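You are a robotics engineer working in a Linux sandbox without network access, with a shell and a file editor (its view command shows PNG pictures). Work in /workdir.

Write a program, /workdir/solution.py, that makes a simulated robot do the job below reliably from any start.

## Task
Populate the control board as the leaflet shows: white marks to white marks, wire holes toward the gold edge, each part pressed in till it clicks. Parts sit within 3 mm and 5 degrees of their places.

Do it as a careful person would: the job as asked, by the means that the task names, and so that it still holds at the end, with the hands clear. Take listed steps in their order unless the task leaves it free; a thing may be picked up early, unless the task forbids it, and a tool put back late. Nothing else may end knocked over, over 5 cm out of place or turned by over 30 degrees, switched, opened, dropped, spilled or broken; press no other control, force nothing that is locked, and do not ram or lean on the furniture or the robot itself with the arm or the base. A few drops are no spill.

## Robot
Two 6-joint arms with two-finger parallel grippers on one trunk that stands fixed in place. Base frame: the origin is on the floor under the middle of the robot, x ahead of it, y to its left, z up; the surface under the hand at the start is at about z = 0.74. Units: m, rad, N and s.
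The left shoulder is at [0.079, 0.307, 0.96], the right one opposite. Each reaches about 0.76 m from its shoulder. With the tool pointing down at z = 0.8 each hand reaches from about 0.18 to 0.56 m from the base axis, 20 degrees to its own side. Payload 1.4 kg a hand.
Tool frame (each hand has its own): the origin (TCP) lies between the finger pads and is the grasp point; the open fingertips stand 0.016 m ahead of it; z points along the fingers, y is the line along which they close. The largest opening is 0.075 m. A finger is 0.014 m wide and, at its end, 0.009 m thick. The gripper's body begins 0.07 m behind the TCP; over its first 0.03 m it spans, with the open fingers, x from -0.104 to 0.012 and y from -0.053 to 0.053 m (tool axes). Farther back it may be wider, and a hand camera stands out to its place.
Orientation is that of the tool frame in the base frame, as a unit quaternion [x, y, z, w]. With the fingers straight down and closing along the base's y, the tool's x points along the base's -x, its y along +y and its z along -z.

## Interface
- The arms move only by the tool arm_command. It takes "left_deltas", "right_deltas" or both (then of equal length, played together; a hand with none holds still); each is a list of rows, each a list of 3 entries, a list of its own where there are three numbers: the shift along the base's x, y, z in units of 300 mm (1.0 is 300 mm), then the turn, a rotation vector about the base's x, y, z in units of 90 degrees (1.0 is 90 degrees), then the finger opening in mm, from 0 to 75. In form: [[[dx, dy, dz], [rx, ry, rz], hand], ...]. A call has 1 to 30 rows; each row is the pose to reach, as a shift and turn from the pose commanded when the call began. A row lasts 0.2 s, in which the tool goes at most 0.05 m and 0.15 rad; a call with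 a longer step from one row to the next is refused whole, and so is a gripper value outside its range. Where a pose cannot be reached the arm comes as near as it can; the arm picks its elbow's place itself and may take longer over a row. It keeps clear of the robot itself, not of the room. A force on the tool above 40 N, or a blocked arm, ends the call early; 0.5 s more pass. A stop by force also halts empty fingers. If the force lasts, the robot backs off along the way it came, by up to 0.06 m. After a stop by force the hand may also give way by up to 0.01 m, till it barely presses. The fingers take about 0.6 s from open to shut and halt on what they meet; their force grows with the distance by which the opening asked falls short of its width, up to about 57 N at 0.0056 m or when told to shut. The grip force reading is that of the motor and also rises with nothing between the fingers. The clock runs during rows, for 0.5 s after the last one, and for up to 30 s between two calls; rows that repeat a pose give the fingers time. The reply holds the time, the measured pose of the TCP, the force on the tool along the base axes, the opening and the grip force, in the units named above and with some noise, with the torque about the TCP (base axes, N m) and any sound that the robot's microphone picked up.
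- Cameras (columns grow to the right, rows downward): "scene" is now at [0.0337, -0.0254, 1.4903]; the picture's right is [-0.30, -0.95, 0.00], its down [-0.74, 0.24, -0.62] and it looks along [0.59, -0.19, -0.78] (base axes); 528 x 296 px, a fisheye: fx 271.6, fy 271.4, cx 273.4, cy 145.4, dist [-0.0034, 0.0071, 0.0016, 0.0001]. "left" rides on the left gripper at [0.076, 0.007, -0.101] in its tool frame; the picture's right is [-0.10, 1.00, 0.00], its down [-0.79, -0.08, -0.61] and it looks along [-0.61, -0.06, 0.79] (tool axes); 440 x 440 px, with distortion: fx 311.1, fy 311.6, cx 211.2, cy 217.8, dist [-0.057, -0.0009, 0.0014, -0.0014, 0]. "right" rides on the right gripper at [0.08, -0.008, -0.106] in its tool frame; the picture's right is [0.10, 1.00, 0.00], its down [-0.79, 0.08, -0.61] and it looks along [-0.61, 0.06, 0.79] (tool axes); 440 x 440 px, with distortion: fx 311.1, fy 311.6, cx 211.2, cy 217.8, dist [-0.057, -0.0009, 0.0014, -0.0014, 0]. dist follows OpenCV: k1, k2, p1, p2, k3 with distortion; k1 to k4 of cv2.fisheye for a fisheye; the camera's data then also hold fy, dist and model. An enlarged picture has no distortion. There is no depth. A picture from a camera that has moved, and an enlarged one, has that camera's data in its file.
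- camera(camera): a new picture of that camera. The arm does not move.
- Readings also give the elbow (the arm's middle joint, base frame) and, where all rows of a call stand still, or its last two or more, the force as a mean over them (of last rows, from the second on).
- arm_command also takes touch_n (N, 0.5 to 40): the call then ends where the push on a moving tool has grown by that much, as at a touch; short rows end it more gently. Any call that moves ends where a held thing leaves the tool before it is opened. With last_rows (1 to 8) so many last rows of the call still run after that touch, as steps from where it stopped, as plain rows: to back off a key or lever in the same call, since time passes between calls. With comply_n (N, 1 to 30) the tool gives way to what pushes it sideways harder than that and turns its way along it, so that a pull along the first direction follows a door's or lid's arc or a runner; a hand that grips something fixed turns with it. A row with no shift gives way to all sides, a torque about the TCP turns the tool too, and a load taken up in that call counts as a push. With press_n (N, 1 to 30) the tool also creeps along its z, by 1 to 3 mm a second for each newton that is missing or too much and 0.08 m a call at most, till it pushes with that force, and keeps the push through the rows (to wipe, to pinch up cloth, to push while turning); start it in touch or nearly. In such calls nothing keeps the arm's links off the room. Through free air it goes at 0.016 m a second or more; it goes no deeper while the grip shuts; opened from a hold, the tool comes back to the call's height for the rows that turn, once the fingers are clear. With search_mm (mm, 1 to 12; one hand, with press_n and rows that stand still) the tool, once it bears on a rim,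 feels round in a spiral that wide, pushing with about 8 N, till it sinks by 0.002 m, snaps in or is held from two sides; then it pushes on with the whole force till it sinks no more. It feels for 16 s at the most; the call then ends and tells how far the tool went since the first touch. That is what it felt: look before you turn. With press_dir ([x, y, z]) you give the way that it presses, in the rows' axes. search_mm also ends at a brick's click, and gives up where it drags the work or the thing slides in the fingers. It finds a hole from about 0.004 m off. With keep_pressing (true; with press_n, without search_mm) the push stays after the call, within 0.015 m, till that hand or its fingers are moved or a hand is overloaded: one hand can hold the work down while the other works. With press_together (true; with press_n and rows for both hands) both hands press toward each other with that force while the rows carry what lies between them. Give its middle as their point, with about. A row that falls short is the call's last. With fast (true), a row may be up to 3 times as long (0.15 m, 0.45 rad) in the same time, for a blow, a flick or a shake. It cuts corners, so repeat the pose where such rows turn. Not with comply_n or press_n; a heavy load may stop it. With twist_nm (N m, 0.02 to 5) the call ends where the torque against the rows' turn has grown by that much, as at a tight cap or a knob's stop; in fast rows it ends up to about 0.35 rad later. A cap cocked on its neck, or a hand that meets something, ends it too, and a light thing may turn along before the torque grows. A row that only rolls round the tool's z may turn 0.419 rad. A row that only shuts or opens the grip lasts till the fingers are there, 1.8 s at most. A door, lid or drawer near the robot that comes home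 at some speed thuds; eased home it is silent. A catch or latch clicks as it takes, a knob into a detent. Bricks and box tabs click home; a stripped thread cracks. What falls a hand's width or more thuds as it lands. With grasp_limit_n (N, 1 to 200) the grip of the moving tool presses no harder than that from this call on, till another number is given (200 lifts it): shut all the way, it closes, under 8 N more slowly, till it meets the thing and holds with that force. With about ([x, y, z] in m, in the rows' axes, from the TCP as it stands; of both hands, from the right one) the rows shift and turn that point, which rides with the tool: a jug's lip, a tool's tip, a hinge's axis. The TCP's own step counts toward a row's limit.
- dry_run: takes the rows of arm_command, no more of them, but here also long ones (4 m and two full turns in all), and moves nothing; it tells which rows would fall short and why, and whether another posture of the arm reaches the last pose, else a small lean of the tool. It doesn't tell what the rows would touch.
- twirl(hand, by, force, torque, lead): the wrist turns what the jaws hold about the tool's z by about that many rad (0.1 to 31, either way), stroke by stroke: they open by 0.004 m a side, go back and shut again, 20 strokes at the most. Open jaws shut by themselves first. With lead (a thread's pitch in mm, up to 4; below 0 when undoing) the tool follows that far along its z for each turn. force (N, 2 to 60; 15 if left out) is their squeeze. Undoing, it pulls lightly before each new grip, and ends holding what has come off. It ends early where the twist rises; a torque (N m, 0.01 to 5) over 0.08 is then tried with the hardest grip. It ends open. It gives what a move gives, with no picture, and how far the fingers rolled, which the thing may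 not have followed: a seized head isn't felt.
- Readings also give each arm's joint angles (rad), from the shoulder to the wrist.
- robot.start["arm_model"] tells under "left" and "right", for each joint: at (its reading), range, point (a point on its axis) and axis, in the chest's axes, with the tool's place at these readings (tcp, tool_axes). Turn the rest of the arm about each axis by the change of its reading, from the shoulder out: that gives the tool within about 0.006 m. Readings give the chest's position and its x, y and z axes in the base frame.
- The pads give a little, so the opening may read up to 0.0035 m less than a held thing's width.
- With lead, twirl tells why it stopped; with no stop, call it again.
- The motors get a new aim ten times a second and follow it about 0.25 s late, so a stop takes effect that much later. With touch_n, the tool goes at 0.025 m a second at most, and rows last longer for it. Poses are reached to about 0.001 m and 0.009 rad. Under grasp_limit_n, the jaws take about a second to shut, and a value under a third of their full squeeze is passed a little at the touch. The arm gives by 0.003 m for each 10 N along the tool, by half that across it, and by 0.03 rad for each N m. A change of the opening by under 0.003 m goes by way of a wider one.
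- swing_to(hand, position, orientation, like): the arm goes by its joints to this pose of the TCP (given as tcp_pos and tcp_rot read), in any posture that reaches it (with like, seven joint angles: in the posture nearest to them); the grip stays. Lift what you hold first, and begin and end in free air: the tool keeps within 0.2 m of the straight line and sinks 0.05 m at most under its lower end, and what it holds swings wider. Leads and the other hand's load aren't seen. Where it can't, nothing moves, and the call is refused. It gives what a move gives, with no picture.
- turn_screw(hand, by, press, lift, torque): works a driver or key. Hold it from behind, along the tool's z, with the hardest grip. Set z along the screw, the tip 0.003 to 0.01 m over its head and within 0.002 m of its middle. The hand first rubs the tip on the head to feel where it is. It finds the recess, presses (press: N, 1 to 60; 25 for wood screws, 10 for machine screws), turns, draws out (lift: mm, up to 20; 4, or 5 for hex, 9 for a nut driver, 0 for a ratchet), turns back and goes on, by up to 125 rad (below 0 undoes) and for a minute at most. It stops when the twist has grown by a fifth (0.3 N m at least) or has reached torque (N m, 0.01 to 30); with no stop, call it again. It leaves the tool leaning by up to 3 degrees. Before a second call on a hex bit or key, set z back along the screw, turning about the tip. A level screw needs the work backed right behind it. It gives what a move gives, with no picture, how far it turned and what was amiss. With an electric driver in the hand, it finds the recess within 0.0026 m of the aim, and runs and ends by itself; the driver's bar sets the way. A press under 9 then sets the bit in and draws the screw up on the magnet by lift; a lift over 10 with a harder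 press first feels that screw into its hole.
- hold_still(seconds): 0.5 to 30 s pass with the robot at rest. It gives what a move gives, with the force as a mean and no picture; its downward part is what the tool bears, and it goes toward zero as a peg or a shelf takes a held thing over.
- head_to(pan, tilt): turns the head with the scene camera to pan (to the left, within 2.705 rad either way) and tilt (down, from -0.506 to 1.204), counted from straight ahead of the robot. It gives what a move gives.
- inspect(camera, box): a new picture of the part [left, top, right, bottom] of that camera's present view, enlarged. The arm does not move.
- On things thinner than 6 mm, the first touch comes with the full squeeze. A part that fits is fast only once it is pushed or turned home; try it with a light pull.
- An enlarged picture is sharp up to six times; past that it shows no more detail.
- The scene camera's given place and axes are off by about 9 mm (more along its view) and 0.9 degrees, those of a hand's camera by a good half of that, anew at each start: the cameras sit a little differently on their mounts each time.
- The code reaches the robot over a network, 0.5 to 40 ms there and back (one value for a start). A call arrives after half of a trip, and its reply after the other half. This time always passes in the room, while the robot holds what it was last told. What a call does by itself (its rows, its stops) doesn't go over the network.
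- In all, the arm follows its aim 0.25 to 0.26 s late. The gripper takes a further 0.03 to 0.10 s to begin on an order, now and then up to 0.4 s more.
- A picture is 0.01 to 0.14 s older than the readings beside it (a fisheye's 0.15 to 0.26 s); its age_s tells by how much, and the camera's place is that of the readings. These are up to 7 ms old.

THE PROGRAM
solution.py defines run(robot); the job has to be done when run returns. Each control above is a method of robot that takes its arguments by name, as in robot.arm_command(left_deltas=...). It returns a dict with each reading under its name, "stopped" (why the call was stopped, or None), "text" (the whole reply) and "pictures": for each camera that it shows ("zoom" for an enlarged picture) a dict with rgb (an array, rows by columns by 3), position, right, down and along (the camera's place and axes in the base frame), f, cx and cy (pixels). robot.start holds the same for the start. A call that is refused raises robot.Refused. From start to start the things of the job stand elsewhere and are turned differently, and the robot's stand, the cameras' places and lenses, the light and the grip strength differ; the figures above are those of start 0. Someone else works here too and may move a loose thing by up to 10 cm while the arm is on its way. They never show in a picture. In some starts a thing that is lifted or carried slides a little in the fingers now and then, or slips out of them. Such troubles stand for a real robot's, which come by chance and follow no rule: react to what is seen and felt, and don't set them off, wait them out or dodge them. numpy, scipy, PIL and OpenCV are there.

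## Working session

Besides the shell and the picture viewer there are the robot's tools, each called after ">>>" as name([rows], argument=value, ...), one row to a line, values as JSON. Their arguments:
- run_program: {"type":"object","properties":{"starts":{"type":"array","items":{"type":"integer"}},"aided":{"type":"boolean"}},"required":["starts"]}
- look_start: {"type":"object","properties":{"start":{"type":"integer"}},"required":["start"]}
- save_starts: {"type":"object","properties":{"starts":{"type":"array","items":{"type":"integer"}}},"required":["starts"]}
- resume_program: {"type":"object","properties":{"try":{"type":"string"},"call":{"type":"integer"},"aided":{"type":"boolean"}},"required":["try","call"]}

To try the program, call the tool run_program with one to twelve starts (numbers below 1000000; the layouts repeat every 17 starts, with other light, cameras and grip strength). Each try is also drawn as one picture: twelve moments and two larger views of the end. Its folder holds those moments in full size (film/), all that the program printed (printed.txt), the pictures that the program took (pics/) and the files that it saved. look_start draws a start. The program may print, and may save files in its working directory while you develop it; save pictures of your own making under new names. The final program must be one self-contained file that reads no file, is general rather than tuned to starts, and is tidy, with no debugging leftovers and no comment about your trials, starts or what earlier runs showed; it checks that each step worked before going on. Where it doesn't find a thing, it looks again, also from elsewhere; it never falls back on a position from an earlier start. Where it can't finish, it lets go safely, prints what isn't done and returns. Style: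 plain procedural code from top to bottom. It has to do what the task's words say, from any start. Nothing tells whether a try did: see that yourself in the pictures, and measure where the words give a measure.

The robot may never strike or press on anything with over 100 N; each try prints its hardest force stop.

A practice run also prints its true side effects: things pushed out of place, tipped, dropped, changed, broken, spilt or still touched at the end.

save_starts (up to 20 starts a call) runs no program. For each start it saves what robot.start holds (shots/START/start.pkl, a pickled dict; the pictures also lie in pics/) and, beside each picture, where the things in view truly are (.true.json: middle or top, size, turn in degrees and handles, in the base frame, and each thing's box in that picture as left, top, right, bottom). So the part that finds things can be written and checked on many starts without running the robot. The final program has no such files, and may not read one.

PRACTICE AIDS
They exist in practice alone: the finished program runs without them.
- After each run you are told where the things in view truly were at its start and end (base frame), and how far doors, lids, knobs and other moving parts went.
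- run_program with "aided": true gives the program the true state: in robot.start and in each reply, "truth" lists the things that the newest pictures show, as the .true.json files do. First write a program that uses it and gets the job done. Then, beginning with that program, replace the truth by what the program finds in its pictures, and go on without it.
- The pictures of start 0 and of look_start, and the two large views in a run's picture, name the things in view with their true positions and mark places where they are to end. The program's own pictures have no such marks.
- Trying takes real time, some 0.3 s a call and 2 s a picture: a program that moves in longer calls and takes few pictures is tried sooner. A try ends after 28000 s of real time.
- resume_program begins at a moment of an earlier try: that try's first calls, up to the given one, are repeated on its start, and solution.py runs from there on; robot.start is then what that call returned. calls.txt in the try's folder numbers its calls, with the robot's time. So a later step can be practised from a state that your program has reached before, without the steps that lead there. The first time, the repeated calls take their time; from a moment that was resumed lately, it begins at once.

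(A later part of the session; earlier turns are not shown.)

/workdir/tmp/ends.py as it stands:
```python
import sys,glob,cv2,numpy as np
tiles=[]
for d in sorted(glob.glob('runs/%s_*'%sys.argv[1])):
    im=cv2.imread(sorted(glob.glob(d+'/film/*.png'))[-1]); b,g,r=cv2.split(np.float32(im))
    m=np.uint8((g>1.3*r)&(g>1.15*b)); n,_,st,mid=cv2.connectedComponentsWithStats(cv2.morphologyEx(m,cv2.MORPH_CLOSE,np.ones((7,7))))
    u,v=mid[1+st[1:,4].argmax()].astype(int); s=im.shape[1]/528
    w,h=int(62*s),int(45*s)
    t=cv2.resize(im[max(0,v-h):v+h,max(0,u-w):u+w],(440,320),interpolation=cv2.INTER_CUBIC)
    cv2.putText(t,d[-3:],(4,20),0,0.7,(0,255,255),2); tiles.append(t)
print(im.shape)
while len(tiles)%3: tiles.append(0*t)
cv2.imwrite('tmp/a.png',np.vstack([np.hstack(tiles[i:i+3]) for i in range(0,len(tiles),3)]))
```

>>> run_program(starts=[165,166,167,168,169,170,171,172,173,174,175,176])

```text
start 165: the program ran to its end; ended at 1077 s after 684 calls; force stops 0; side effects: none; picture: runs/049_start165/film.png
truly, at the start (base frame, m): long chip middle [0.517, 0.082, 0.745], turned 54.0 degrees; short chip middle [0.425, 0.175, 0.745], turned -149.0 degrees; round blue capacitor middle [0.38, -0.31, 0.767], turned -144.0 degrees; round blue capacitor middle [0.38, -0.36, 0.767], turned -144.0 degrees; round blue capacitor middle [0.38, -0.41, 0.767], turned -144.0 degrees; black plug-in relay middle [0.445, 0.331, 0.755], turned 88.0 degrees; orange plug-in relay middle [0.589, 0.247, 0.755], turned -50.0 degrees; orange plug-in relay middle [0.42, 0.248, 0.755], turned 68.0 degrees; black plug-in relay middle [0.354, 0.209, 0.755], turned 95.0 degrees; red plug-in fuse middle [0.233, -0.279, 0.743], turned 159.0 degrees; yellow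 plug-in fuse middle [0.398, -0.256, 0.743], turned -45.0 degrees; purple plug-in fuse middle [0.267, -0.469, 0.743], turned 83.0 degrees; green terminal plug middle [0.478, -0.432, 0.751], turned 119.0 degrees; grey terminal plug middle [0.22, -0.439, 0.751], turned -163.0 degrees; white spacer middle [0.461, -0.27, 0.754], turned 90.0 degrees; white spacer middle [0.482, -0.202, 0.754], turned -92.0 degrees
truly, at the end (base frame, m): long chip middle [0.34, -0.012, 0.762], turned -90.0 degrees; short chip middle [0.34, -0.102, 0.762], turned -89.0 degrees; round blue capacitor middle [0.288, 0.008, 0.767], turned -90.0 degrees; round blue capacitor middle [0.288, -0.056, 0.766], turned -90.0 degrees; round blue capacitor middle [0.288, -0.12, 0.767], turned -90.0 degrees; black plug-in relay middle [0.398, 0.02, 0.772], turned 90.0 degrees; orange plug-in relay middle [0.398, -0.072, 0.772], turned -90.0 degrees; orange plug-in relay middle [0.398, -0.026, 0.772], turned 90.0 degrees; black plug-in relay middle [0.398, -0.118, 0.772], turned 90.0 degrees; yellow plug-in fuse middle [0.301, -0.179, 0.767], turned 90.0 degrees; green terminal plug middle [0.406, -0.176, 0.768], turned -90.0 degrees; grey terminal plug middle [0.366, -0.176, 0.768], turned -89.0 degrees; white spacer middle [0.34, -0.054, 0.77], turned -151.0 degrees; white spacer middle [0.34, 0.03, 0.77], turned -1.0 degrees; display module middle [0.34, -0.012, 0.783], turned -90.0 degrees

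start 166: the program ran to its end; ended at 1094 s after 691 calls; force stops 0; side effects: none; picture: runs/049_start166/film.png
truly, at the start (base frame, m): long chip middle [0.323, 0.313, 0.745], turned 54.0 degrees; short chip middle [0.313, 0.431, 0.745], turned 53.0 degrees; round blue capacitor middle [0.43, -0.11, 0.767], turned -144.0 degrees; round blue capacitor middle [0.43, -0.16, 0.767], turned -144.0 degrees; round blue capacitor middle [0.43, -0.21, 0.767], turned -144.0 degrees; black plug-in relay middle [0.454, 0.489, 0.755], turned 19.0 degrees; orange plug-in relay middle [0.572, 0.291, 0.755], turned -82.0 degrees; orange plug-in relay middle [0.562, 0.175, 0.755], turned 151.0 degrees; black plug-in relay middle [0.271, 0.298, 0.755], turned -73.0 degrees; red plug-in fuse middle [0.605, -0.178, 0.743], turned 22.0 degrees; yellow plug-in fuse middle [0.505, 0.144, 0.743], turned -115.0 degrees; purple plug-in fuse middle [0.588, 0.066, 0.743], turned -110.0 degrees; green terminal plug middle [0.488, -0.053, 0.751], turned -1.0 degrees; grey terminal plug middle [0.374, -0.126, 0.751], turned -108.0 degrees; white spacer middle [0.566, 0.111, 0.754], turned -15.0 degrees; white spacer middle [0.255, -0.011, 0.754], turned 147.0 degrees
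truly, at the end (base frame, m): long chip middle [0.39, 0.188, 0.761], turned -91.0 degrees; short chip middle [0.39, 0.098, 0.763], turned -91.0 degrees; round blue capacitor middle [0.338, 0.207, 0.766], turned -90.0 degrees; round blue capacitor middle [0.338, 0.079, 0.766], turned -90.0 degrees; round blue capacitor middle [0.338, 0.143, 0.767], turned -90.0 degrees; black plug-in relay middle [0.448, 0.22, 0.772], turned -91.0 degrees; orange plug-in relay middle [0.448, 0.128, 0.772], turned 89.0 degrees; orange plug-in relay middle [0.448, 0.174, 0.772], turned -91.0 degrees; black plug-in relay middle [0.448, 0.081, 0.772], turned -90.0 degrees; red plug-in fuse middle [0.378, 0.021, 0.767], turned 90.0 degrees; yellow plug-in fuse middle [0.351, 0.021, 0.767], turned 90.0 degrees; green terminal plug middle [0.456, 0.024, 0.768], turned -90.0 degrees; grey terminal plug middle [0.416, 0.023, 0.768], turned -90.0 degrees; white spacer middle [0.39, 0.146, 0.77], turned 28.0 degrees; white spacer middle [0.39, 0.23, 0.77], turned 26.0 degrees; display module middle [0.39, 0.188, 0.783], turned -90.0 degrees

start 167: the program ran to its end; ended at 1250 s after 759 calls; force stops 0; side effects: none; picture: runs/049_start167/film.png
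truly, at the start (base frame, m): long chip middle [0.42, 0.341, 0.745], turned 2.0 degrees; short chip middle [0.436, 0.121, 0.745], turned 116.0 degrees; round blue capacitor middle [0.43, -0.31, 0.767], turned -144.0 degrees; round blue capacitor middle [0.43, -0.36, 0.767], turned -144.0 degrees; round blue capacitor middle [0.43, -0.41, 0.767], turned -144.0 degrees; black plug-in relay middle [0.29, 0.194, 0.755], turned 44.0 degrees; orange plug-in relay middle [0.322, 0.099, 0.755], turned 109.0 degrees; orange plug-in relay middle [0.407, 0.249, 0.755], turned 54.0 degrees; black plug-in relay middle [0.276, -0.01, 0.755], turned 81.0 degrees; red plug-in fuse middle [0.516, -0.249, 0.743], turned -53.0 degrees; yellow plug-in fuse middle [0.614, -0.08, 0.743], turned 148.0 degrees; purple plug-in fuse middle [0.564, -0.436, 0.743], turned 24.0 degrees; green terminal plug middle [0.472, -0.275, 0.751], turned -91.0 degrees; grey terminal plug middle [0.552, -0.086, 0.751], turned 42.0 degrees; white spacer middle [0.267, 0.097, 0.754], turned 105.0 degrees; white spacer middle [0.434, -0.248, 0.754], turned 126.0 degrees
truly, at the end (base frame, m): short chip middle [0.39, -0.102, 0.761], turned -90.0 degrees; round blue capacitor middle [0.338, -0.119, 0.768], turned -90.0 degrees; round blue capacitor middle [0.338, -0.055, 0.767], turned -90.0 degrees; round blue capacitor middle [0.338, 0.008, 0.767], turned -90.0 degrees; black plug-in relay middle [0.448, -0.118, 0.772], turned 90.0 degrees; orange plug-in relay middle [0.448, -0.026, 0.772], turned 90.0 degrees; orange plug-in relay middle [0.447, -0.072, 0.772], turned 90.0 degrees; black plug-in relay middle [0.447, 0.02, 0.772], turned 90.0 degrees; red plug-in fuse middle [0.378, -0.179, 0.767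], turned 90.0 degrees; green terminal plug middle [0.456, -0.176, 0.768], turned -90.0 degrees; grey terminal plug middle [0.416, -0.176, 0.767], turned -90.0 degrees; white spacer middle [0.39, 0.03, 0.77], turned 137.0 degrees; white spacer middle [0.39, -0.054, 0.77], turned -114.0 degrees; display module middle [0.39, -0.012, 0.783], turned 90.0 degrees

start 168: the program ran to its end; ended at 1110 s after 684 calls; force stops 0; side effects: none; picture: runs/049_start168/film.png
truly, at the start (base frame, m): long chip middle [0.583, 0.354, 0.745], turned 23.0 degrees; short chip middle [0.608, 0.123, 0.745], turned 47.0 degrees; round blue capacitor middle [0.48, -0.26, 0.767], turned -144.0 degrees; round blue capacitor middle [0.48, -0.31, 0.767], turned -144.0 degrees; round blue capacitor middle [0.48, -0.36, 0.767], turned -144.0 degrees; black plug-in relay middle [0.399, 0.451, 0.755], turned 42.0 degrees; orange plug-in relay middle [0.558, 0.255, 0.755], turned 62.0 degrees; orange plug-in relay middle [0.349, 0.349, 0.755], turned 85.0 degrees; black plug-in relay middle [0.316, 0.108, 0.755], turned -66.0 degrees; yellow plug-in fuse middle [0.625, -0.143, 0.743], turned -180.0 degrees; green terminal plug middle [0.672, -0.101, 0.751], turned 124.0 degrees; grey terminal plug middle [0.306, -0.348, 0.751], turned -21.0 degrees; white spacer middle [0.484, 0.144, 0.754], turned -144.0 degrees; display module middle [0.419, 0.261, 0.745], turned 172.0 degrees
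truly, at the end (base frame, m): short chip middle [0.44, -0.052, 0.761], turned -90.0 degrees; round blue capacitor middle [0.388, 0.058, 0.767], turned -90.0 degrees; round blue capacitor middle [0.388, -0.07, 0.767], turned -90.0 degrees; round blue capacitor middle [0.388, -0.006, 0.767], turned -90.0 degrees; black plug-in relay middle [0.497, -0.068, 0.772], turned 91.0 degrees; orange plug-in relay middle [0.497, 0.024, 0.773], turned 90.0 degrees; orange plug-in relay middle [0.498, -0.022, 0.772], turned -89.0 degrees; black plug-in relay middle [0.497, 0.07, 0.772], turned -90.0 degrees; red plug-in fuse middle [0.428, -0.129, 0.767], turned 90.0 degrees; yellow plug-in fuse middle [0.401, -0.129, 0.767], turned 90.0 degrees; purple plug-in fuse middle [0.374, -0.129, 0.767], turned 90.0 degrees; green terminal plug middle [0.506, -0.126, 0.768], turned -90.0 degrees; grey terminal plug middle [0.466, -0.125, 0.768], turned -90.0 degrees; white spacer middle [0.44, 0.08, 0.77], turned -113.0 degrees; white spacer middle [0.44, -0.004, 0.77], turned -25.0 degrees; display module middle [0.44, 0.038, 0.783], turned 90.0 degrees

start 169: the program ran to its end; ended at 1112 s after 690 calls; force stops 0; side effects: none; picture: runs/049_start169/film.png
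truly, at the start (base frame, m): long chip middle [0.51, 0.384, 0.745], turned 7.0 degrees; short chip middle [0.393, 0.299, 0.745], turned 124.0 degrees; round blue capacitor middle [0.48, -0.31, 0.767], turned -144.0 degrees; round blue capacitor middle [0.48, -0.36, 0.767], turned -144.0 degrees; black plug-in relay middle [0.634, 0.058, 0.755], turned 178.0 degrees; orange plug-in relay middle [0.396, 0.155, 0.755], turned -179.0 degrees; orange plug-in relay middle [0.402, 0.226, 0.755], turned -76.0 degrees; black plug-in relay middle [0.415, 0.363, 0.755], turned -62.0 degrees; yellow plug-in fuse middle [0.604, 0.008, 0.743], turned 76.0 degrees; purple plug-in fuse middle [0.483, -0.41, 0.743], turned -56.0 degrees; green terminal plug middle [0.639, -0.174, 0.751], turned 115.0 degrees; grey terminal plug middle [0.57, -0.203, 0.751], turned -105.0 degrees; white spacer middle [0.53, -0.21, 0.754], turned -62.0 degrees; white spacer middle [0.57, 0.064, 0.754], turned 57.0 degrees; display module middle [0.556, 0.19, 0.745], turned 89.0 degrees; control board middle [0.44, -0.03, 0.763], turned -90.0 degrees
truly, at the end (base frame, m): short chip middle [0.44, -0.052, 0.761], turned -90.0 degrees; round blue capacitor middle [0.388, 0.058, 0.767], turned -90.0 degrees; round blue capacitor middle [0.388, -0.07, 0.766], turned -90.0 degrees; round blue capacitor middle [0.388, -0.006, 0.767], turned -90.0 degrees; black plug-in relay middle [0.498, -0.068, 0.772], turned 90.0 degrees; orange plug-in relay middle [0.498, 0.024, 0.772], turned -90.0 degrees; orange plug-in relay middle [0.497, -0.022, 0.772], turned -90.0 degrees; black plug-in relay middle [0.498, 0.071, 0.772], turned -90.0 degrees; yellow plug-in fuse middle [0.401, -0.129, 0.767], turned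 90.0 degrees; green terminal plug middle [0.506, -0.126, 0.768], turned -90.0 degrees; grey terminal plug middle [0.466, -0.125, 0.767], turned -90.0 degrees; white spacer middle [0.44, 0.08, 0.77], turned 44.0 degrees; white spacer middle [0.44, -0.004, 0.77], turned -5.0 degrees; display module middle [0.44, 0.038, 0.783], turned -90.0 degrees

start 170: the program ran to its end; ended at 1019 s after 633 calls; force stops 0; side effects: none; picture: runs/049_start170/film.png
truly, at the start (base frame, m): long chip middle [0.458, 0.138, 0.745], turned -133.0 degrees; short chip middle [0.516, 0.279, 0.745], turned 51.0 degrees; round blue capacitor middle [0.43, -0.26, 0.767], turned -144.0 degrees; round blue capacitor middle [0.43, -0.31, 0.767], turned -144.0 degrees; round blue capacitor middle [0.43, -0.36, 0.767], turned -144.0 degrees; black plug-in relay middle [0.598, 0.236, 0.755], turned 19.0 degrees; orange plug-in relay middle [0.397, 0.422, 0.755], turned -130.0 degrees; orange plug-in relay middle [0.551, 0.113, 0.755], turned -134.0 degrees; black plug-in relay middle [0.273, 0.051, 0.755], turned -54.0 degrees; red plug-in fuse middle [0.354, -0.254, 0.743], turned -169.0 degrees; yellow plug-in fuse middle [0.279, -0.006, 0.743], turned -101.0 degrees; purple plug-in fuse middle [0.277, -0.253, 0.743], turned -62.0 degrees; green terminal plug middle [0.371, -0.435, 0.751], turned -12.0 degrees; grey terminal plug middle [0.556, -0.238, 0.751], turned -143.0 degrees; white spacer middle [0.35, -0.214, 0.754], turned -135.0 degrees; display module middle [0.421, 0.218, 0.745], turned 164.0 degrees
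truly, at the end (base frame, m): long chip middle [0.39, 0.037, 0.762], turned -90.0 degrees; short chip middle [0.39, -0.053, 0.762], turned -90.0 degrees; round blue capacitor middle [0.338, -0.007, 0.767], turned -90.0 degrees; round blue capacitor middle [0.338, -0.071, 0.766], turned -90.0 degrees; round blue capacitor middle [0.338, 0.057, 0.767], turned -90.0 degrees; black plug-in relay middle [0.448, -0.068, 0.772], turned -90.0 degrees; orange plug-in relay middle [0.448, 0.024, 0.772], turned 90.0 degrees; orange plug-in relay middle [0.447, -0.022, 0.772], turned -90.0 degrees; black plug-in relay middle [0.448, 0.069, 0.772], turned 90.0 degrees; red plug-in fuse middle [0.378, -0.129, 0.767], turned 90.0 degrees; yellow plug-in fuse middle [0.351, -0.129, 0.767], turned 90.0 degrees; purple plug-in fuse middle [0.324, -0.13, 0.767], turned 90.0 degrees; green terminal plug middle [0.456, -0.126, 0.768], turned -90.0 degrees; grey terminal plug middle [0.416, -0.126, 0.768], turned -90.0 degrees; white spacer middle [0.39, -0.004, 0.77], turned 167.0 degrees; white spacer middle [0.39, 0.08, 0.77], turned -45.0 degrees

start 171: the program ran to its end; ended at 1062 s after 683 calls; force stops 0; side effects: none; picture: runs/049_start171/film.png
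truly, at the start (base frame, m): long chip middle [0.53, 0.379, 0.745], turned -142.0 degrees; short chip middle [0.45, 0.243, 0.745], turned -149.0 degrees; round blue capacitor middle [0.48, -0.16, 0.767], turned -144.0 degrees; round blue capacitor middle [0.48, -0.21, 0.767], turned -144.0 degrees; round blue capacitor middle [0.48, -0.26, 0.767], turned -144.0 degrees; black plug-in relay middle [0.409, 0.305, 0.755], turned 15.0 degrees; orange plug-in relay middle [0.462, 0.311, 0.755], turned -162.0 degrees; orange plug-in relay middle [0.507, 0.222, 0.755], turned 20.0 degrees; black plug-in relay middle [0.552, 0.435, 0.755], turned -13.0 degrees; yellow plug-in fuse middle [0.319, 0.055, 0.743], turned 3.0 degrees; purple plug-in fuse middle [0.348, -0.392, 0.743], turned -151.0 degrees; green terminal plug middle [0.624, -0.228, 0.751], turned -125.0 degrees; grey terminal plug middle [0.604, -0.143, 0.751], turned 178.0 degrees; white spacer middle [0.481, 0.374, 0.754], turned -159.0 degrees; white spacer middle [0.602, 0.024, 0.754], turned -32.0 degrees; display module middle [0.603, 0.232, 0.745], turned 7.0 degrees
truly, at the end (base frame, m): long chip middle [0.44, 0.138, 0.762], turned -90.0 degrees; short chip middle [0.44, 0.048, 0.761], turned -89.0 degrees; round blue capacitor middle [0.388, 0.094, 0.767], turned -90.0 degrees; round blue capacitor middle [0.388, 0.03, 0.767], turned -90.0 degrees; round blue capacitor middle [0.388, 0.158, 0.767], turned -90.0 degrees; black plug-in relay middle [0.497, 0.171, 0.772], turned 90.0 degrees; orange plug-in relay middle [0.498, 0.124, 0.772], turned 89.0 degrees; orange plug-in relay middle [0.498, 0.078, 0.772], turned -91.0 degrees; black plug-in relay middle [0.497, 0.033, 0.772], turned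 -90.0 degrees; yellow plug-in fuse middle [0.401, -0.029, 0.767], turned 91.0 degrees; green terminal plug middle [0.506, -0.025, 0.768], turned -90.0 degrees; grey terminal plug middle [0.466, -0.025, 0.768], turned -90.0 degrees; white spacer middle [0.44, 0.18, 0.77], turned 36.0 degrees; white spacer middle [0.44, 0.096, 0.77], turned -91.0 degrees; display module middle [0.44, 0.138, 0.783], turned -90.0 degrees

start 172: the program ran to its end; ended at 1102 s after 670 calls; force stops 0; side effects: none; picture: runs/049_start172/film.png
truly, at the start (base frame, m): long chip middle [0.559, 0.241, 0.745], turned -89.0 degrees; short chip middle [0.263, 0.441, 0.745], turned -18.0 degrees; round blue capacitor middle [0.43, -0.21, 0.767], turned -144.0 degrees; round blue capacitor middle [0.43, -0.26, 0.767], turned -144.0 degrees; round blue capacitor middle [0.43, -0.31, 0.767], turned -144.0 degrees; black plug-in relay middle [0.412, 0.38, 0.755], turned 41.0 degrees; orange plug-in relay middle [0.279, 0.278, 0.755], turned 55.0 degrees; orange plug-in relay middle [0.664, 0.228, 0.755], turned -60.0 degrees; black plug-in relay middle [0.302, 0.366, 0.755], turned 34.0 degrees; red plug-in fuse middle [0.354, -0.16, 0.743], turned 97.0 degrees; yellow plug-in fuse middle [0.29, -0.169, 0.743], turned 77.0 degrees; purple plug-in fuse middle [0.56, 0.002, 0.743], turned 53.0 degrees; green terminal plug middle [0.543, -0.138, 0.751], turned 105.0 degrees; grey terminal plug middle [0.442, -0.376, 0.751], turned 9.0 degrees; white spacer middle [0.574, -0.219, 0.754], turned -127.0 degrees; white spacer middle [0.522, 0.088, 0.754], turned 43.0 degrees
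truly, at the end (base frame, m): short chip middle [0.39, -0.002, 0.762], turned -90.0 degrees; round blue capacitor middle [0.338, 0.107, 0.767], turned -90.0 degrees; round blue capacitor middle [0.338, 0.043, 0.767], turned -90.0 degrees; round blue capacitor middle [0.338, -0.02, 0.768], turned -90.0 degrees; black plug-in relay middle [0.447, 0.12, 0.772], turned 90.0 degrees; orange plug-in relay middle [0.448, 0.074, 0.772], turned 90.0 degrees; orange plug-in relay middle [0.448, 0.028, 0.772], turned -90.0 degrees; black plug-in relay middle [0.447, -0.018, 0.772], turned -90.0 degrees; red plug-in fuse middle [0.378, -0.08, 0.767], turned 90.0 degrees; purple plug-in fuse middle [0.324, -0.079, 0.767], turned 90.0 degrees; green terminal plug middle [0.456, -0.076, 0.768], turned -90.0 degrees; grey terminal plug middle [0.416, -0.076, 0.768], turned -90.0 degrees; white spacer middle [0.39, 0.046, 0.77], turned 68.0 degrees; white spacer middle [0.39, 0.13, 0.77], turned -122.0 degrees; display module middle [0.39, 0.088, 0.783], turned -90.0 degrees

start 173: the program ran to its end; ended at 1014 s after 638 calls; force stops 0; side effects: none; picture: runs/049_start173/film.png
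truly, at the start (base frame, m): long chip middle [0.348, 0.223, 0.745], turned -39.0 degrees; short chip middle [0.349, 0.393, 0.745], turned 177.0 degrees; round blue capacitor middle [0.48, -0.21, 0.767], turned -144.0 degrees; round blue capacitor middle [0.48, -0.26, 0.767], turned -144.0 degrees; round blue capacitor middle [0.48, -0.31, 0.767], turned -144.0 degrees; black plug-in relay middle [0.662, 0.138, 0.755], turned 72.0 degrees; orange plug-in relay middle [0.52, 0.28, 0.755], turned 111.0 degrees; orange plug-in relay middle [0.583, 0.123, 0.755], turned 120.0 degrees; black plug-in relay middle [0.602, -0.048, 0.755], turned 1.0 degrees; red plug-in fuse middle [0.411, -0.413, 0.743], turned -173.0 degrees; yellow plug-in fuse middle [0.427, -0.175, 0.743], turned -98.0 degrees; purple plug-in fuse middle [0.349, -0.429, 0.743], turned -151.0 degrees; green terminal plug middle [0.64, -0.22, 0.751], turned 95.0 degrees; grey terminal plug middle [0.517, -0.369, 0.751], turned -47.0 degrees; white spacer middle [0.65, -0.153, 0.754], turned -93.0 degrees; white spacer middle [0.519, -0.165, 0.754], turned -106.0 degrees
truly, at the end (base frame, m): long chip middle [0.44, 0.088, 0.763], turned -90.0 degrees; short chip middle [0.44, -0.002, 0.762], turned -90.0 degrees; round blue capacitor middle [0.388, -0.021, 0.767], turned -90.0 degrees; round blue capacitor middle [0.388, 0.044, 0.767], turned -90.0 degrees; round blue capacitor middle [0.388, 0.107, 0.766], turned -90.0 degrees; black plug-in relay middle [0.498, 0.12, 0.772], turned 91.0 degrees; orange plug-in relay middle [0.498, 0.074, 0.772], turned 90.0 degrees; orange plug-in relay middle [0.498, 0.027, 0.772], turned 90.0 degrees; black plug-in relay middle [0.498, -0.019, 0.772],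 turned 90.0 degrees; green terminal plug middle [0.506, -0.077, 0.768], turned -90.0 degrees; grey terminal plug middle [0.466, -0.076, 0.768], turned -90.0 degrees; white spacer middle [0.44, 0.046, 0.77], turned -51.0 degrees; white spacer middle [0.44, 0.13, 0.77], turned -15.0 degrees; display module middle [0.44, 0.088, 0.783], turned 90.0 degrees

start 174: the program ran to its end; ended at 1012 s after 618 calls; force stops 0; side effects: none; picture: runs/049_start174/film.png
truly, at the start (base frame, m): long chip middle [0.454, 0.29, 0.745], turned -99.0 degrees; short chip middle [0.511, 0.374, 0.745], turned -44.0 degrees; round blue capacitor middle [0.48, -0.16, 0.767], turned -144.0 degrees; round blue capacitor middle [0.48, -0.21, 0.767], turned -144.0 degrees; round blue capacitor middle [0.48, -0.26, 0.767], turned -144.0 degrees; black plug-in relay middle [0.41, 0.396, 0.755], turned -144.0 degrees; orange plug-in relay middle [0.506, 0.279, 0.755], turned 39.0 degrees; orange plug-in relay middle [0.345, 0.255, 0.755], turned 27.0 degrees; black plug-in relay middle [0.661, 0.402, 0.755], turned -38.0 degrees; red plug-in fuse middle [0.494, -0.356, 0.743], turned 98.0 degrees; yellow plug-in fuse middle [0.432, -0.123, 0.743], turned 109.0 degrees; green terminal plug middle [0.315, -0.003, 0.751], turned 147.0 degrees; grey terminal plug middle [0.322, -0.331, 0.751], turned -139.0 degrees; white spacer middle [0.548, -0.114, 0.754], turned -162.0 degrees; white spacer middle [0.397, 0.314, 0.754], turned -115.0 degrees; display module middle [0.624, 0.163, 0.745], turned -125.0 degrees
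truly, at the end (base frame, m): short chip middle [0.44, 0.048, 0.761], turned -90.0 degrees; round blue capacitor middle [0.388, 0.157, 0.766], turned -90.0 degrees; round blue capacitor middle [0.388, 0.029, 0.766], turned -90.0 degrees; round blue capacitor middle [0.388, 0.093, 0.767], turned -90.0 degrees; black plug-in relay middle [0.498, 0.17, 0.772], turned 90.0 degrees; orange plug-in relay middle [0.498, 0.077, 0.772], turned -91.0 degrees; orange plug-in relay middle [0.498, 0.124, 0.772], turned -91.0 degrees; black plug-in relay middle [0.498, 0.032, 0.772], turned -90.0 degrees; purple plug-in fuse middle [0.374, -0.029, 0.767], turned 90.0 degrees; green terminal plug middle [0.506, -0.026, 0.768], turned -90.0 degrees; grey terminal plug middle [0.466, -0.026, 0.768], turned -90.0 degrees; white spacer middle [0.44, 0.096, 0.77], turned -101.0 degrees; white spacer middle [0.44, 0.18, 0.77], turned 109.0 degrees; display module middle [0.44, 0.138, 0.783], turned 90.0 degrees

start 175: the program ran to its end; ended at 1078 s after 679 calls; force stops 0; side effects: none; picture: runs/049_start175/film.png
truly, at the start (base frame, m): long chip middle [0.33, 0.318, 0.745], turned 79.0 degrees; short chip middle [0.283, 0.283, 0.745], turned 129.0 degrees; round blue capacitor middle [0.43, -0.16, 0.767], turned -144.0 degrees; round blue capacitor middle [0.43, -0.21, 0.767], turned -144.0 degrees; round blue capacitor middle [0.43, -0.26, 0.767], turned -144.0 degrees; black plug-in relay middle [0.454, 0.253, 0.755], turned -150.0 degrees; orange plug-in relay middle [0.472, 0.337, 0.755], turned -127.0 degrees; orange plug-in relay middle [0.377, 0.262, 0.755], turned -46.0 degrees; black plug-in relay middle [0.426, 0.392, 0.755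], turned -100.0 degrees; yellow plug-in fuse middle [0.299, -0.314, 0.743], turned -37.0 degrees; green terminal plug middle [0.263, -0.108, 0.751], turned -25.0 degrees; grey terminal plug middle [0.566, -0.075, 0.751], turned 31.0 degrees; white spacer middle [0.378, -0.133, 0.754], turned 135.0 degrees; white spacer middle [0.522, -0.11, 0.754], turned 118.0 degrees; display module middle [0.568, 0.126, 0.745], turned 44.0 degrees; control board middle [0.39, 0.07, 0.763], turned -90.0 degrees
truly, at the end (base frame, m): long chip middle [0.39, 0.138, 0.762], turned -90.0 degrees; short chip middle [0.39, 0.048, 0.762], turned -90.0 degrees; round blue capacitor middle [0.338, 0.093, 0.767], turned -90.0 degrees; round blue capacitor middle [0.338, 0.029, 0.766], turned -90.0 degrees; round blue capacitor middle [0.338, 0.157, 0.767], turned -90.0 degrees; black plug-in relay middle [0.448, 0.17, 0.772], turned 90.0 degrees; orange plug-in relay middle [0.448, 0.124, 0.772], turned -90.0 degrees; orange plug-in relay middle [0.448, 0.078, 0.772], turned -91.0 degrees; black plug-in relay middle [0.448, 0.032, 0.772], turned 90.0 degrees; red plug-in fuse middle [0.378, -0.029, 0.767], turned 90.0 degrees; yellow plug-in fuse middle [0.351, -0.029, 0.767], turned 90.0 degrees; purple plug-in fuse middle [0.324, -0.029, 0.767], turned 90.0 degrees; green terminal plug middle [0.456, -0.026, 0.768], turned -90.0 degrees; grey terminal plug middle [0.416, -0.026, 0.768], turned -90.0 degrees; white spacer middle [0.39, 0.18, 0.77], turned 103.0 degrees; white spacer middle [0.39, 0.096, 0.77], turned -174.0 degrees

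start 176: the program ran to its end; ended at 1181 s after 701 calls; force stops 0; side effects: none; picture: runs/049_start176/film.png
truly, at the start (base frame, m): long chip middle [0.429, 0.459, 0.745], turned -145.0 degrees; short chip middle [0.261, 0.429, 0.745], turned -34.0 degrees; round blue capacitor middle [0.38, -0.11, 0.767], turned -144.0 degrees; round blue capacitor middle [0.38, -0.16, 0.767], turned -144.0 degrees; round blue capacitor middle [0.38, -0.21, 0.767], turned -144.0 degrees; black plug-in relay middle [0.244, 0.322, 0.755], turned -75.0 degrees; orange plug-in relay middle [0.537, 0.508, 0.755], turned 77.0 degrees; orange plug-in relay middle [0.639, 0.35, 0.755], turned -122.0 degrees; black plug-in relay middle [0.545, 0.228, 0.755], turned 7.0 degrees; red plug-in fuse middle [0.223, -0.067, 0.743], turned -164.0 degrees; yellow plug-in fuse middle [0.205, 0.006, 0.743], turned 100.0 degrees; purple plug-in fuse middle [0.247, -0.202, 0.743], turned -61.0 degrees; green terminal plug middle [0.536, -0.001, 0.751], turned -86.0 degrees; grey terminal plug middle [0.218, -0.245, 0.751], turned -81.0 degrees; white spacer middle [0.392, -0.065, 0.754], turned -77.0 degrees; white spacer middle [0.421, -0.25, 0.754], turned 81.0 degrees
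truly, at the end (base frame, m): short chip middle [0.34, 0.098, 0.761], turned -91.0 degrees; round blue capacitor middle [0.288, 0.208, 0.767], turned -90.0 degrees; round blue capacitor middle [0.288, 0.08, 0.766], turned -90.0 degrees; round blue capacitor middle [0.288, 0.144, 0.767], turned -90.0 degrees; black plug-in relay middle [0.398, 0.082, 0.772], turned -90.0 degrees; orange plug-in relay middle [0.397, 0.174, 0.772], turned 90.0 degrees; orange plug-in relay middle [0.398, 0.128, 0.772], turned -90.0 degrees; black plug-in relay middle [0.397, 0.22, 0.772], turned -90.0 degrees; red plug-in fuse middle [0.328, 0.021, 0.767], turned 90.0 degrees; yellow plug-in fuse middle [0.301, 0.021, 0.767], turned 90.0 degrees; purple plug-in fuse middle [0.274, 0.021, 0.767], turned 90.0 degrees; green terminal plug middle [0.406, 0.024, 0.768], turned -90.0 degrees; grey terminal plug middle [0.366, 0.024, 0.768], turned -90.0 degrees; white spacer middle [0.34, 0.23, 0.77], turned 134.0 degrees; white spacer middle [0.34, 0.146, 0.77], turned 154.0 degrees; display module middle [0.34, 0.188, 0.783], turned 90.0 degrees
```

```bash
cd /workdir; cat runs/049*/printed.txt | wc -c; python3 tmp/ends.py 049; cmp solution.py runs/049_start176/solution.py && echo same; python3 - <<'E'
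import glob,os,re
for d in sorted(glob.glob('/workdir/runs/049_*')):
    L=[l.split() for l in open(d+'/calls.txt') if l[0].isdigit()]
    s=''.join('i' if l[3]=='inspect' else '.' for l in L)
    print(d[-3:],len(L),[(m.start()+1,L[m.start()][1]) for m in re.finditer('i{8,}',s)][1:])
E
```

```text
0
(400, 640, 3)
same
165 684 []
166 691 [(312, '491.6')]
167 759 [(67, '141.8')]
168 684 []
169 690 []
170 633 []
171 683 []
172 670 [(70, '146.2')]
173 638 []
174 618 []
175 679 [(613, '984.6')]
176 701 [(432, '722.5'), (517, '884.2')]
```

View /workdir/tmp/a.png

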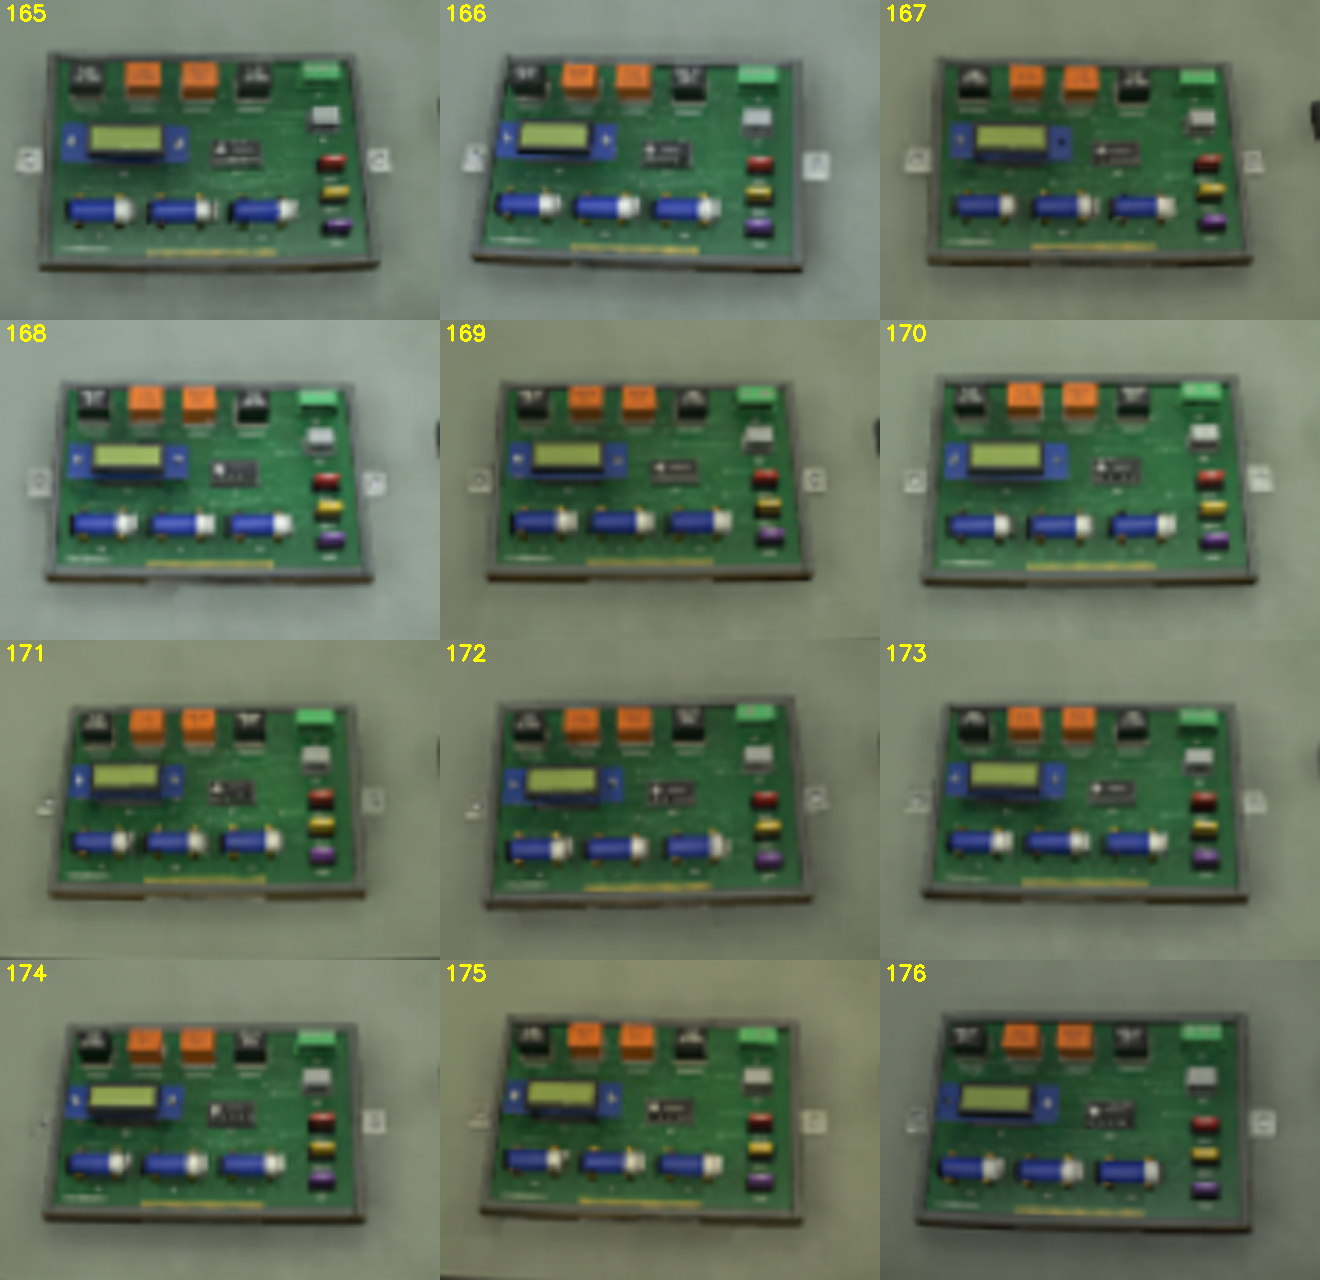

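```bash
cd /workdir; cat > tmp/pw.py <<'E'
import glob,os,cv2,numpy as np
rows=[]
for s,n in ((166,312),(167,67),(172,70),(175,613),(176,432),(176,517)):
    d='runs/049_start%d'%s
    L=[l.split() for l in open(d+'/calls.txt') if l[0].isdigit()]
    ns=[int(l[0]) for l in L if l[3] in('inspect','camera')]
    fs=[f for f in sorted(glob.glob(d+'/pics/*.png'),key=lambda f:int(os.path.basename(f).split('_')[0])) if not os.path.basename(f).startswith('000_')]
    F=dict(zip(ns,fs)); before=[k for k in ns if k<n][-3:]; after=[k for k in ns if k>=n+8][:3]
    print(s,len(ns),len(fs),before,after)
    t=[]
    for k in before+after:
        im=cv2.resize(cv2.imread(F[k]),(220,220),interpolation=cv2.INTER_AREA); cv2.putText(im,'%d:%d'%(s,k),(4,18),0,0.6,(0,255,255),2); t.append(im)
    rows.append(np.hstack(t))
cv2.imwrite('tmp/a.png',np.vstack(rows))
E
python3 tmp/pw.py
```

```text
166 141 141 [295, 299, 309] [323, 327, 331]
167 147 147 [57, 58, 64] [77, 80, 84]
172 139 139 [58, 59, 66] [81, 84, 88]
175 138 138 [596, 600, 610] [624, 630, 631]
176 141 141 [375, 380, 411] [444, 450, 459]
176 141 141 [492, 496, 506] [528, 533, 543]
```

View /workdir/tmp/a.png

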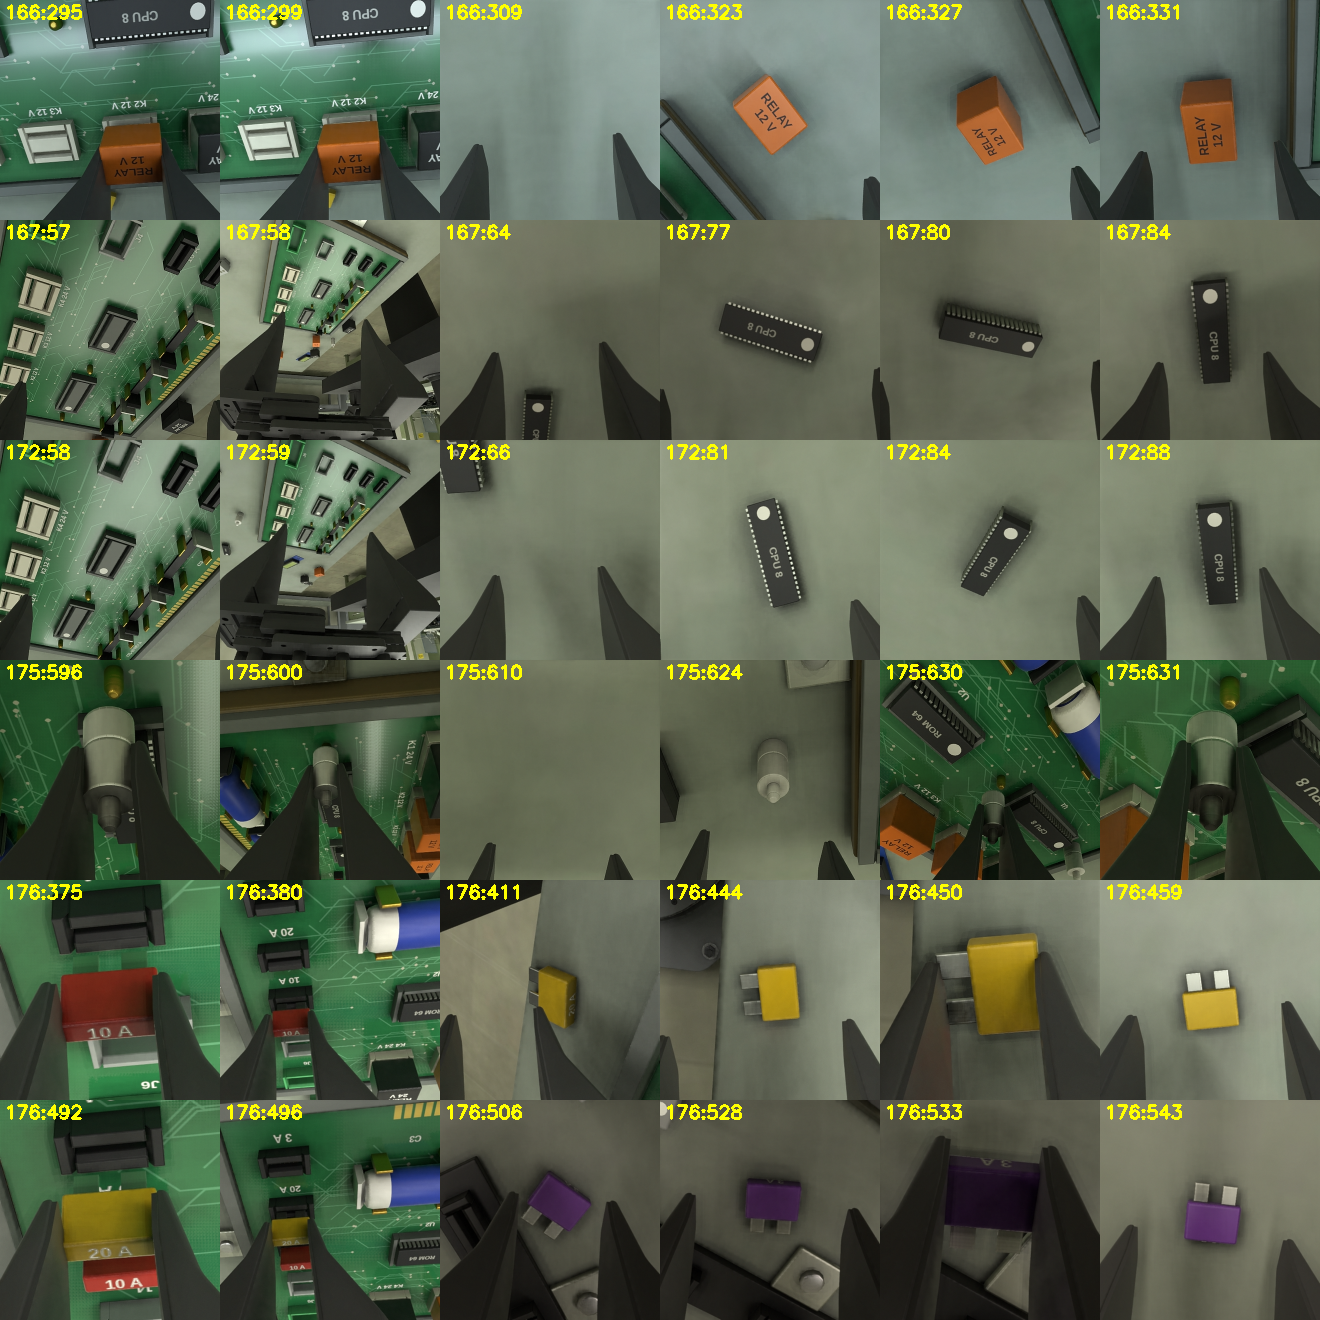

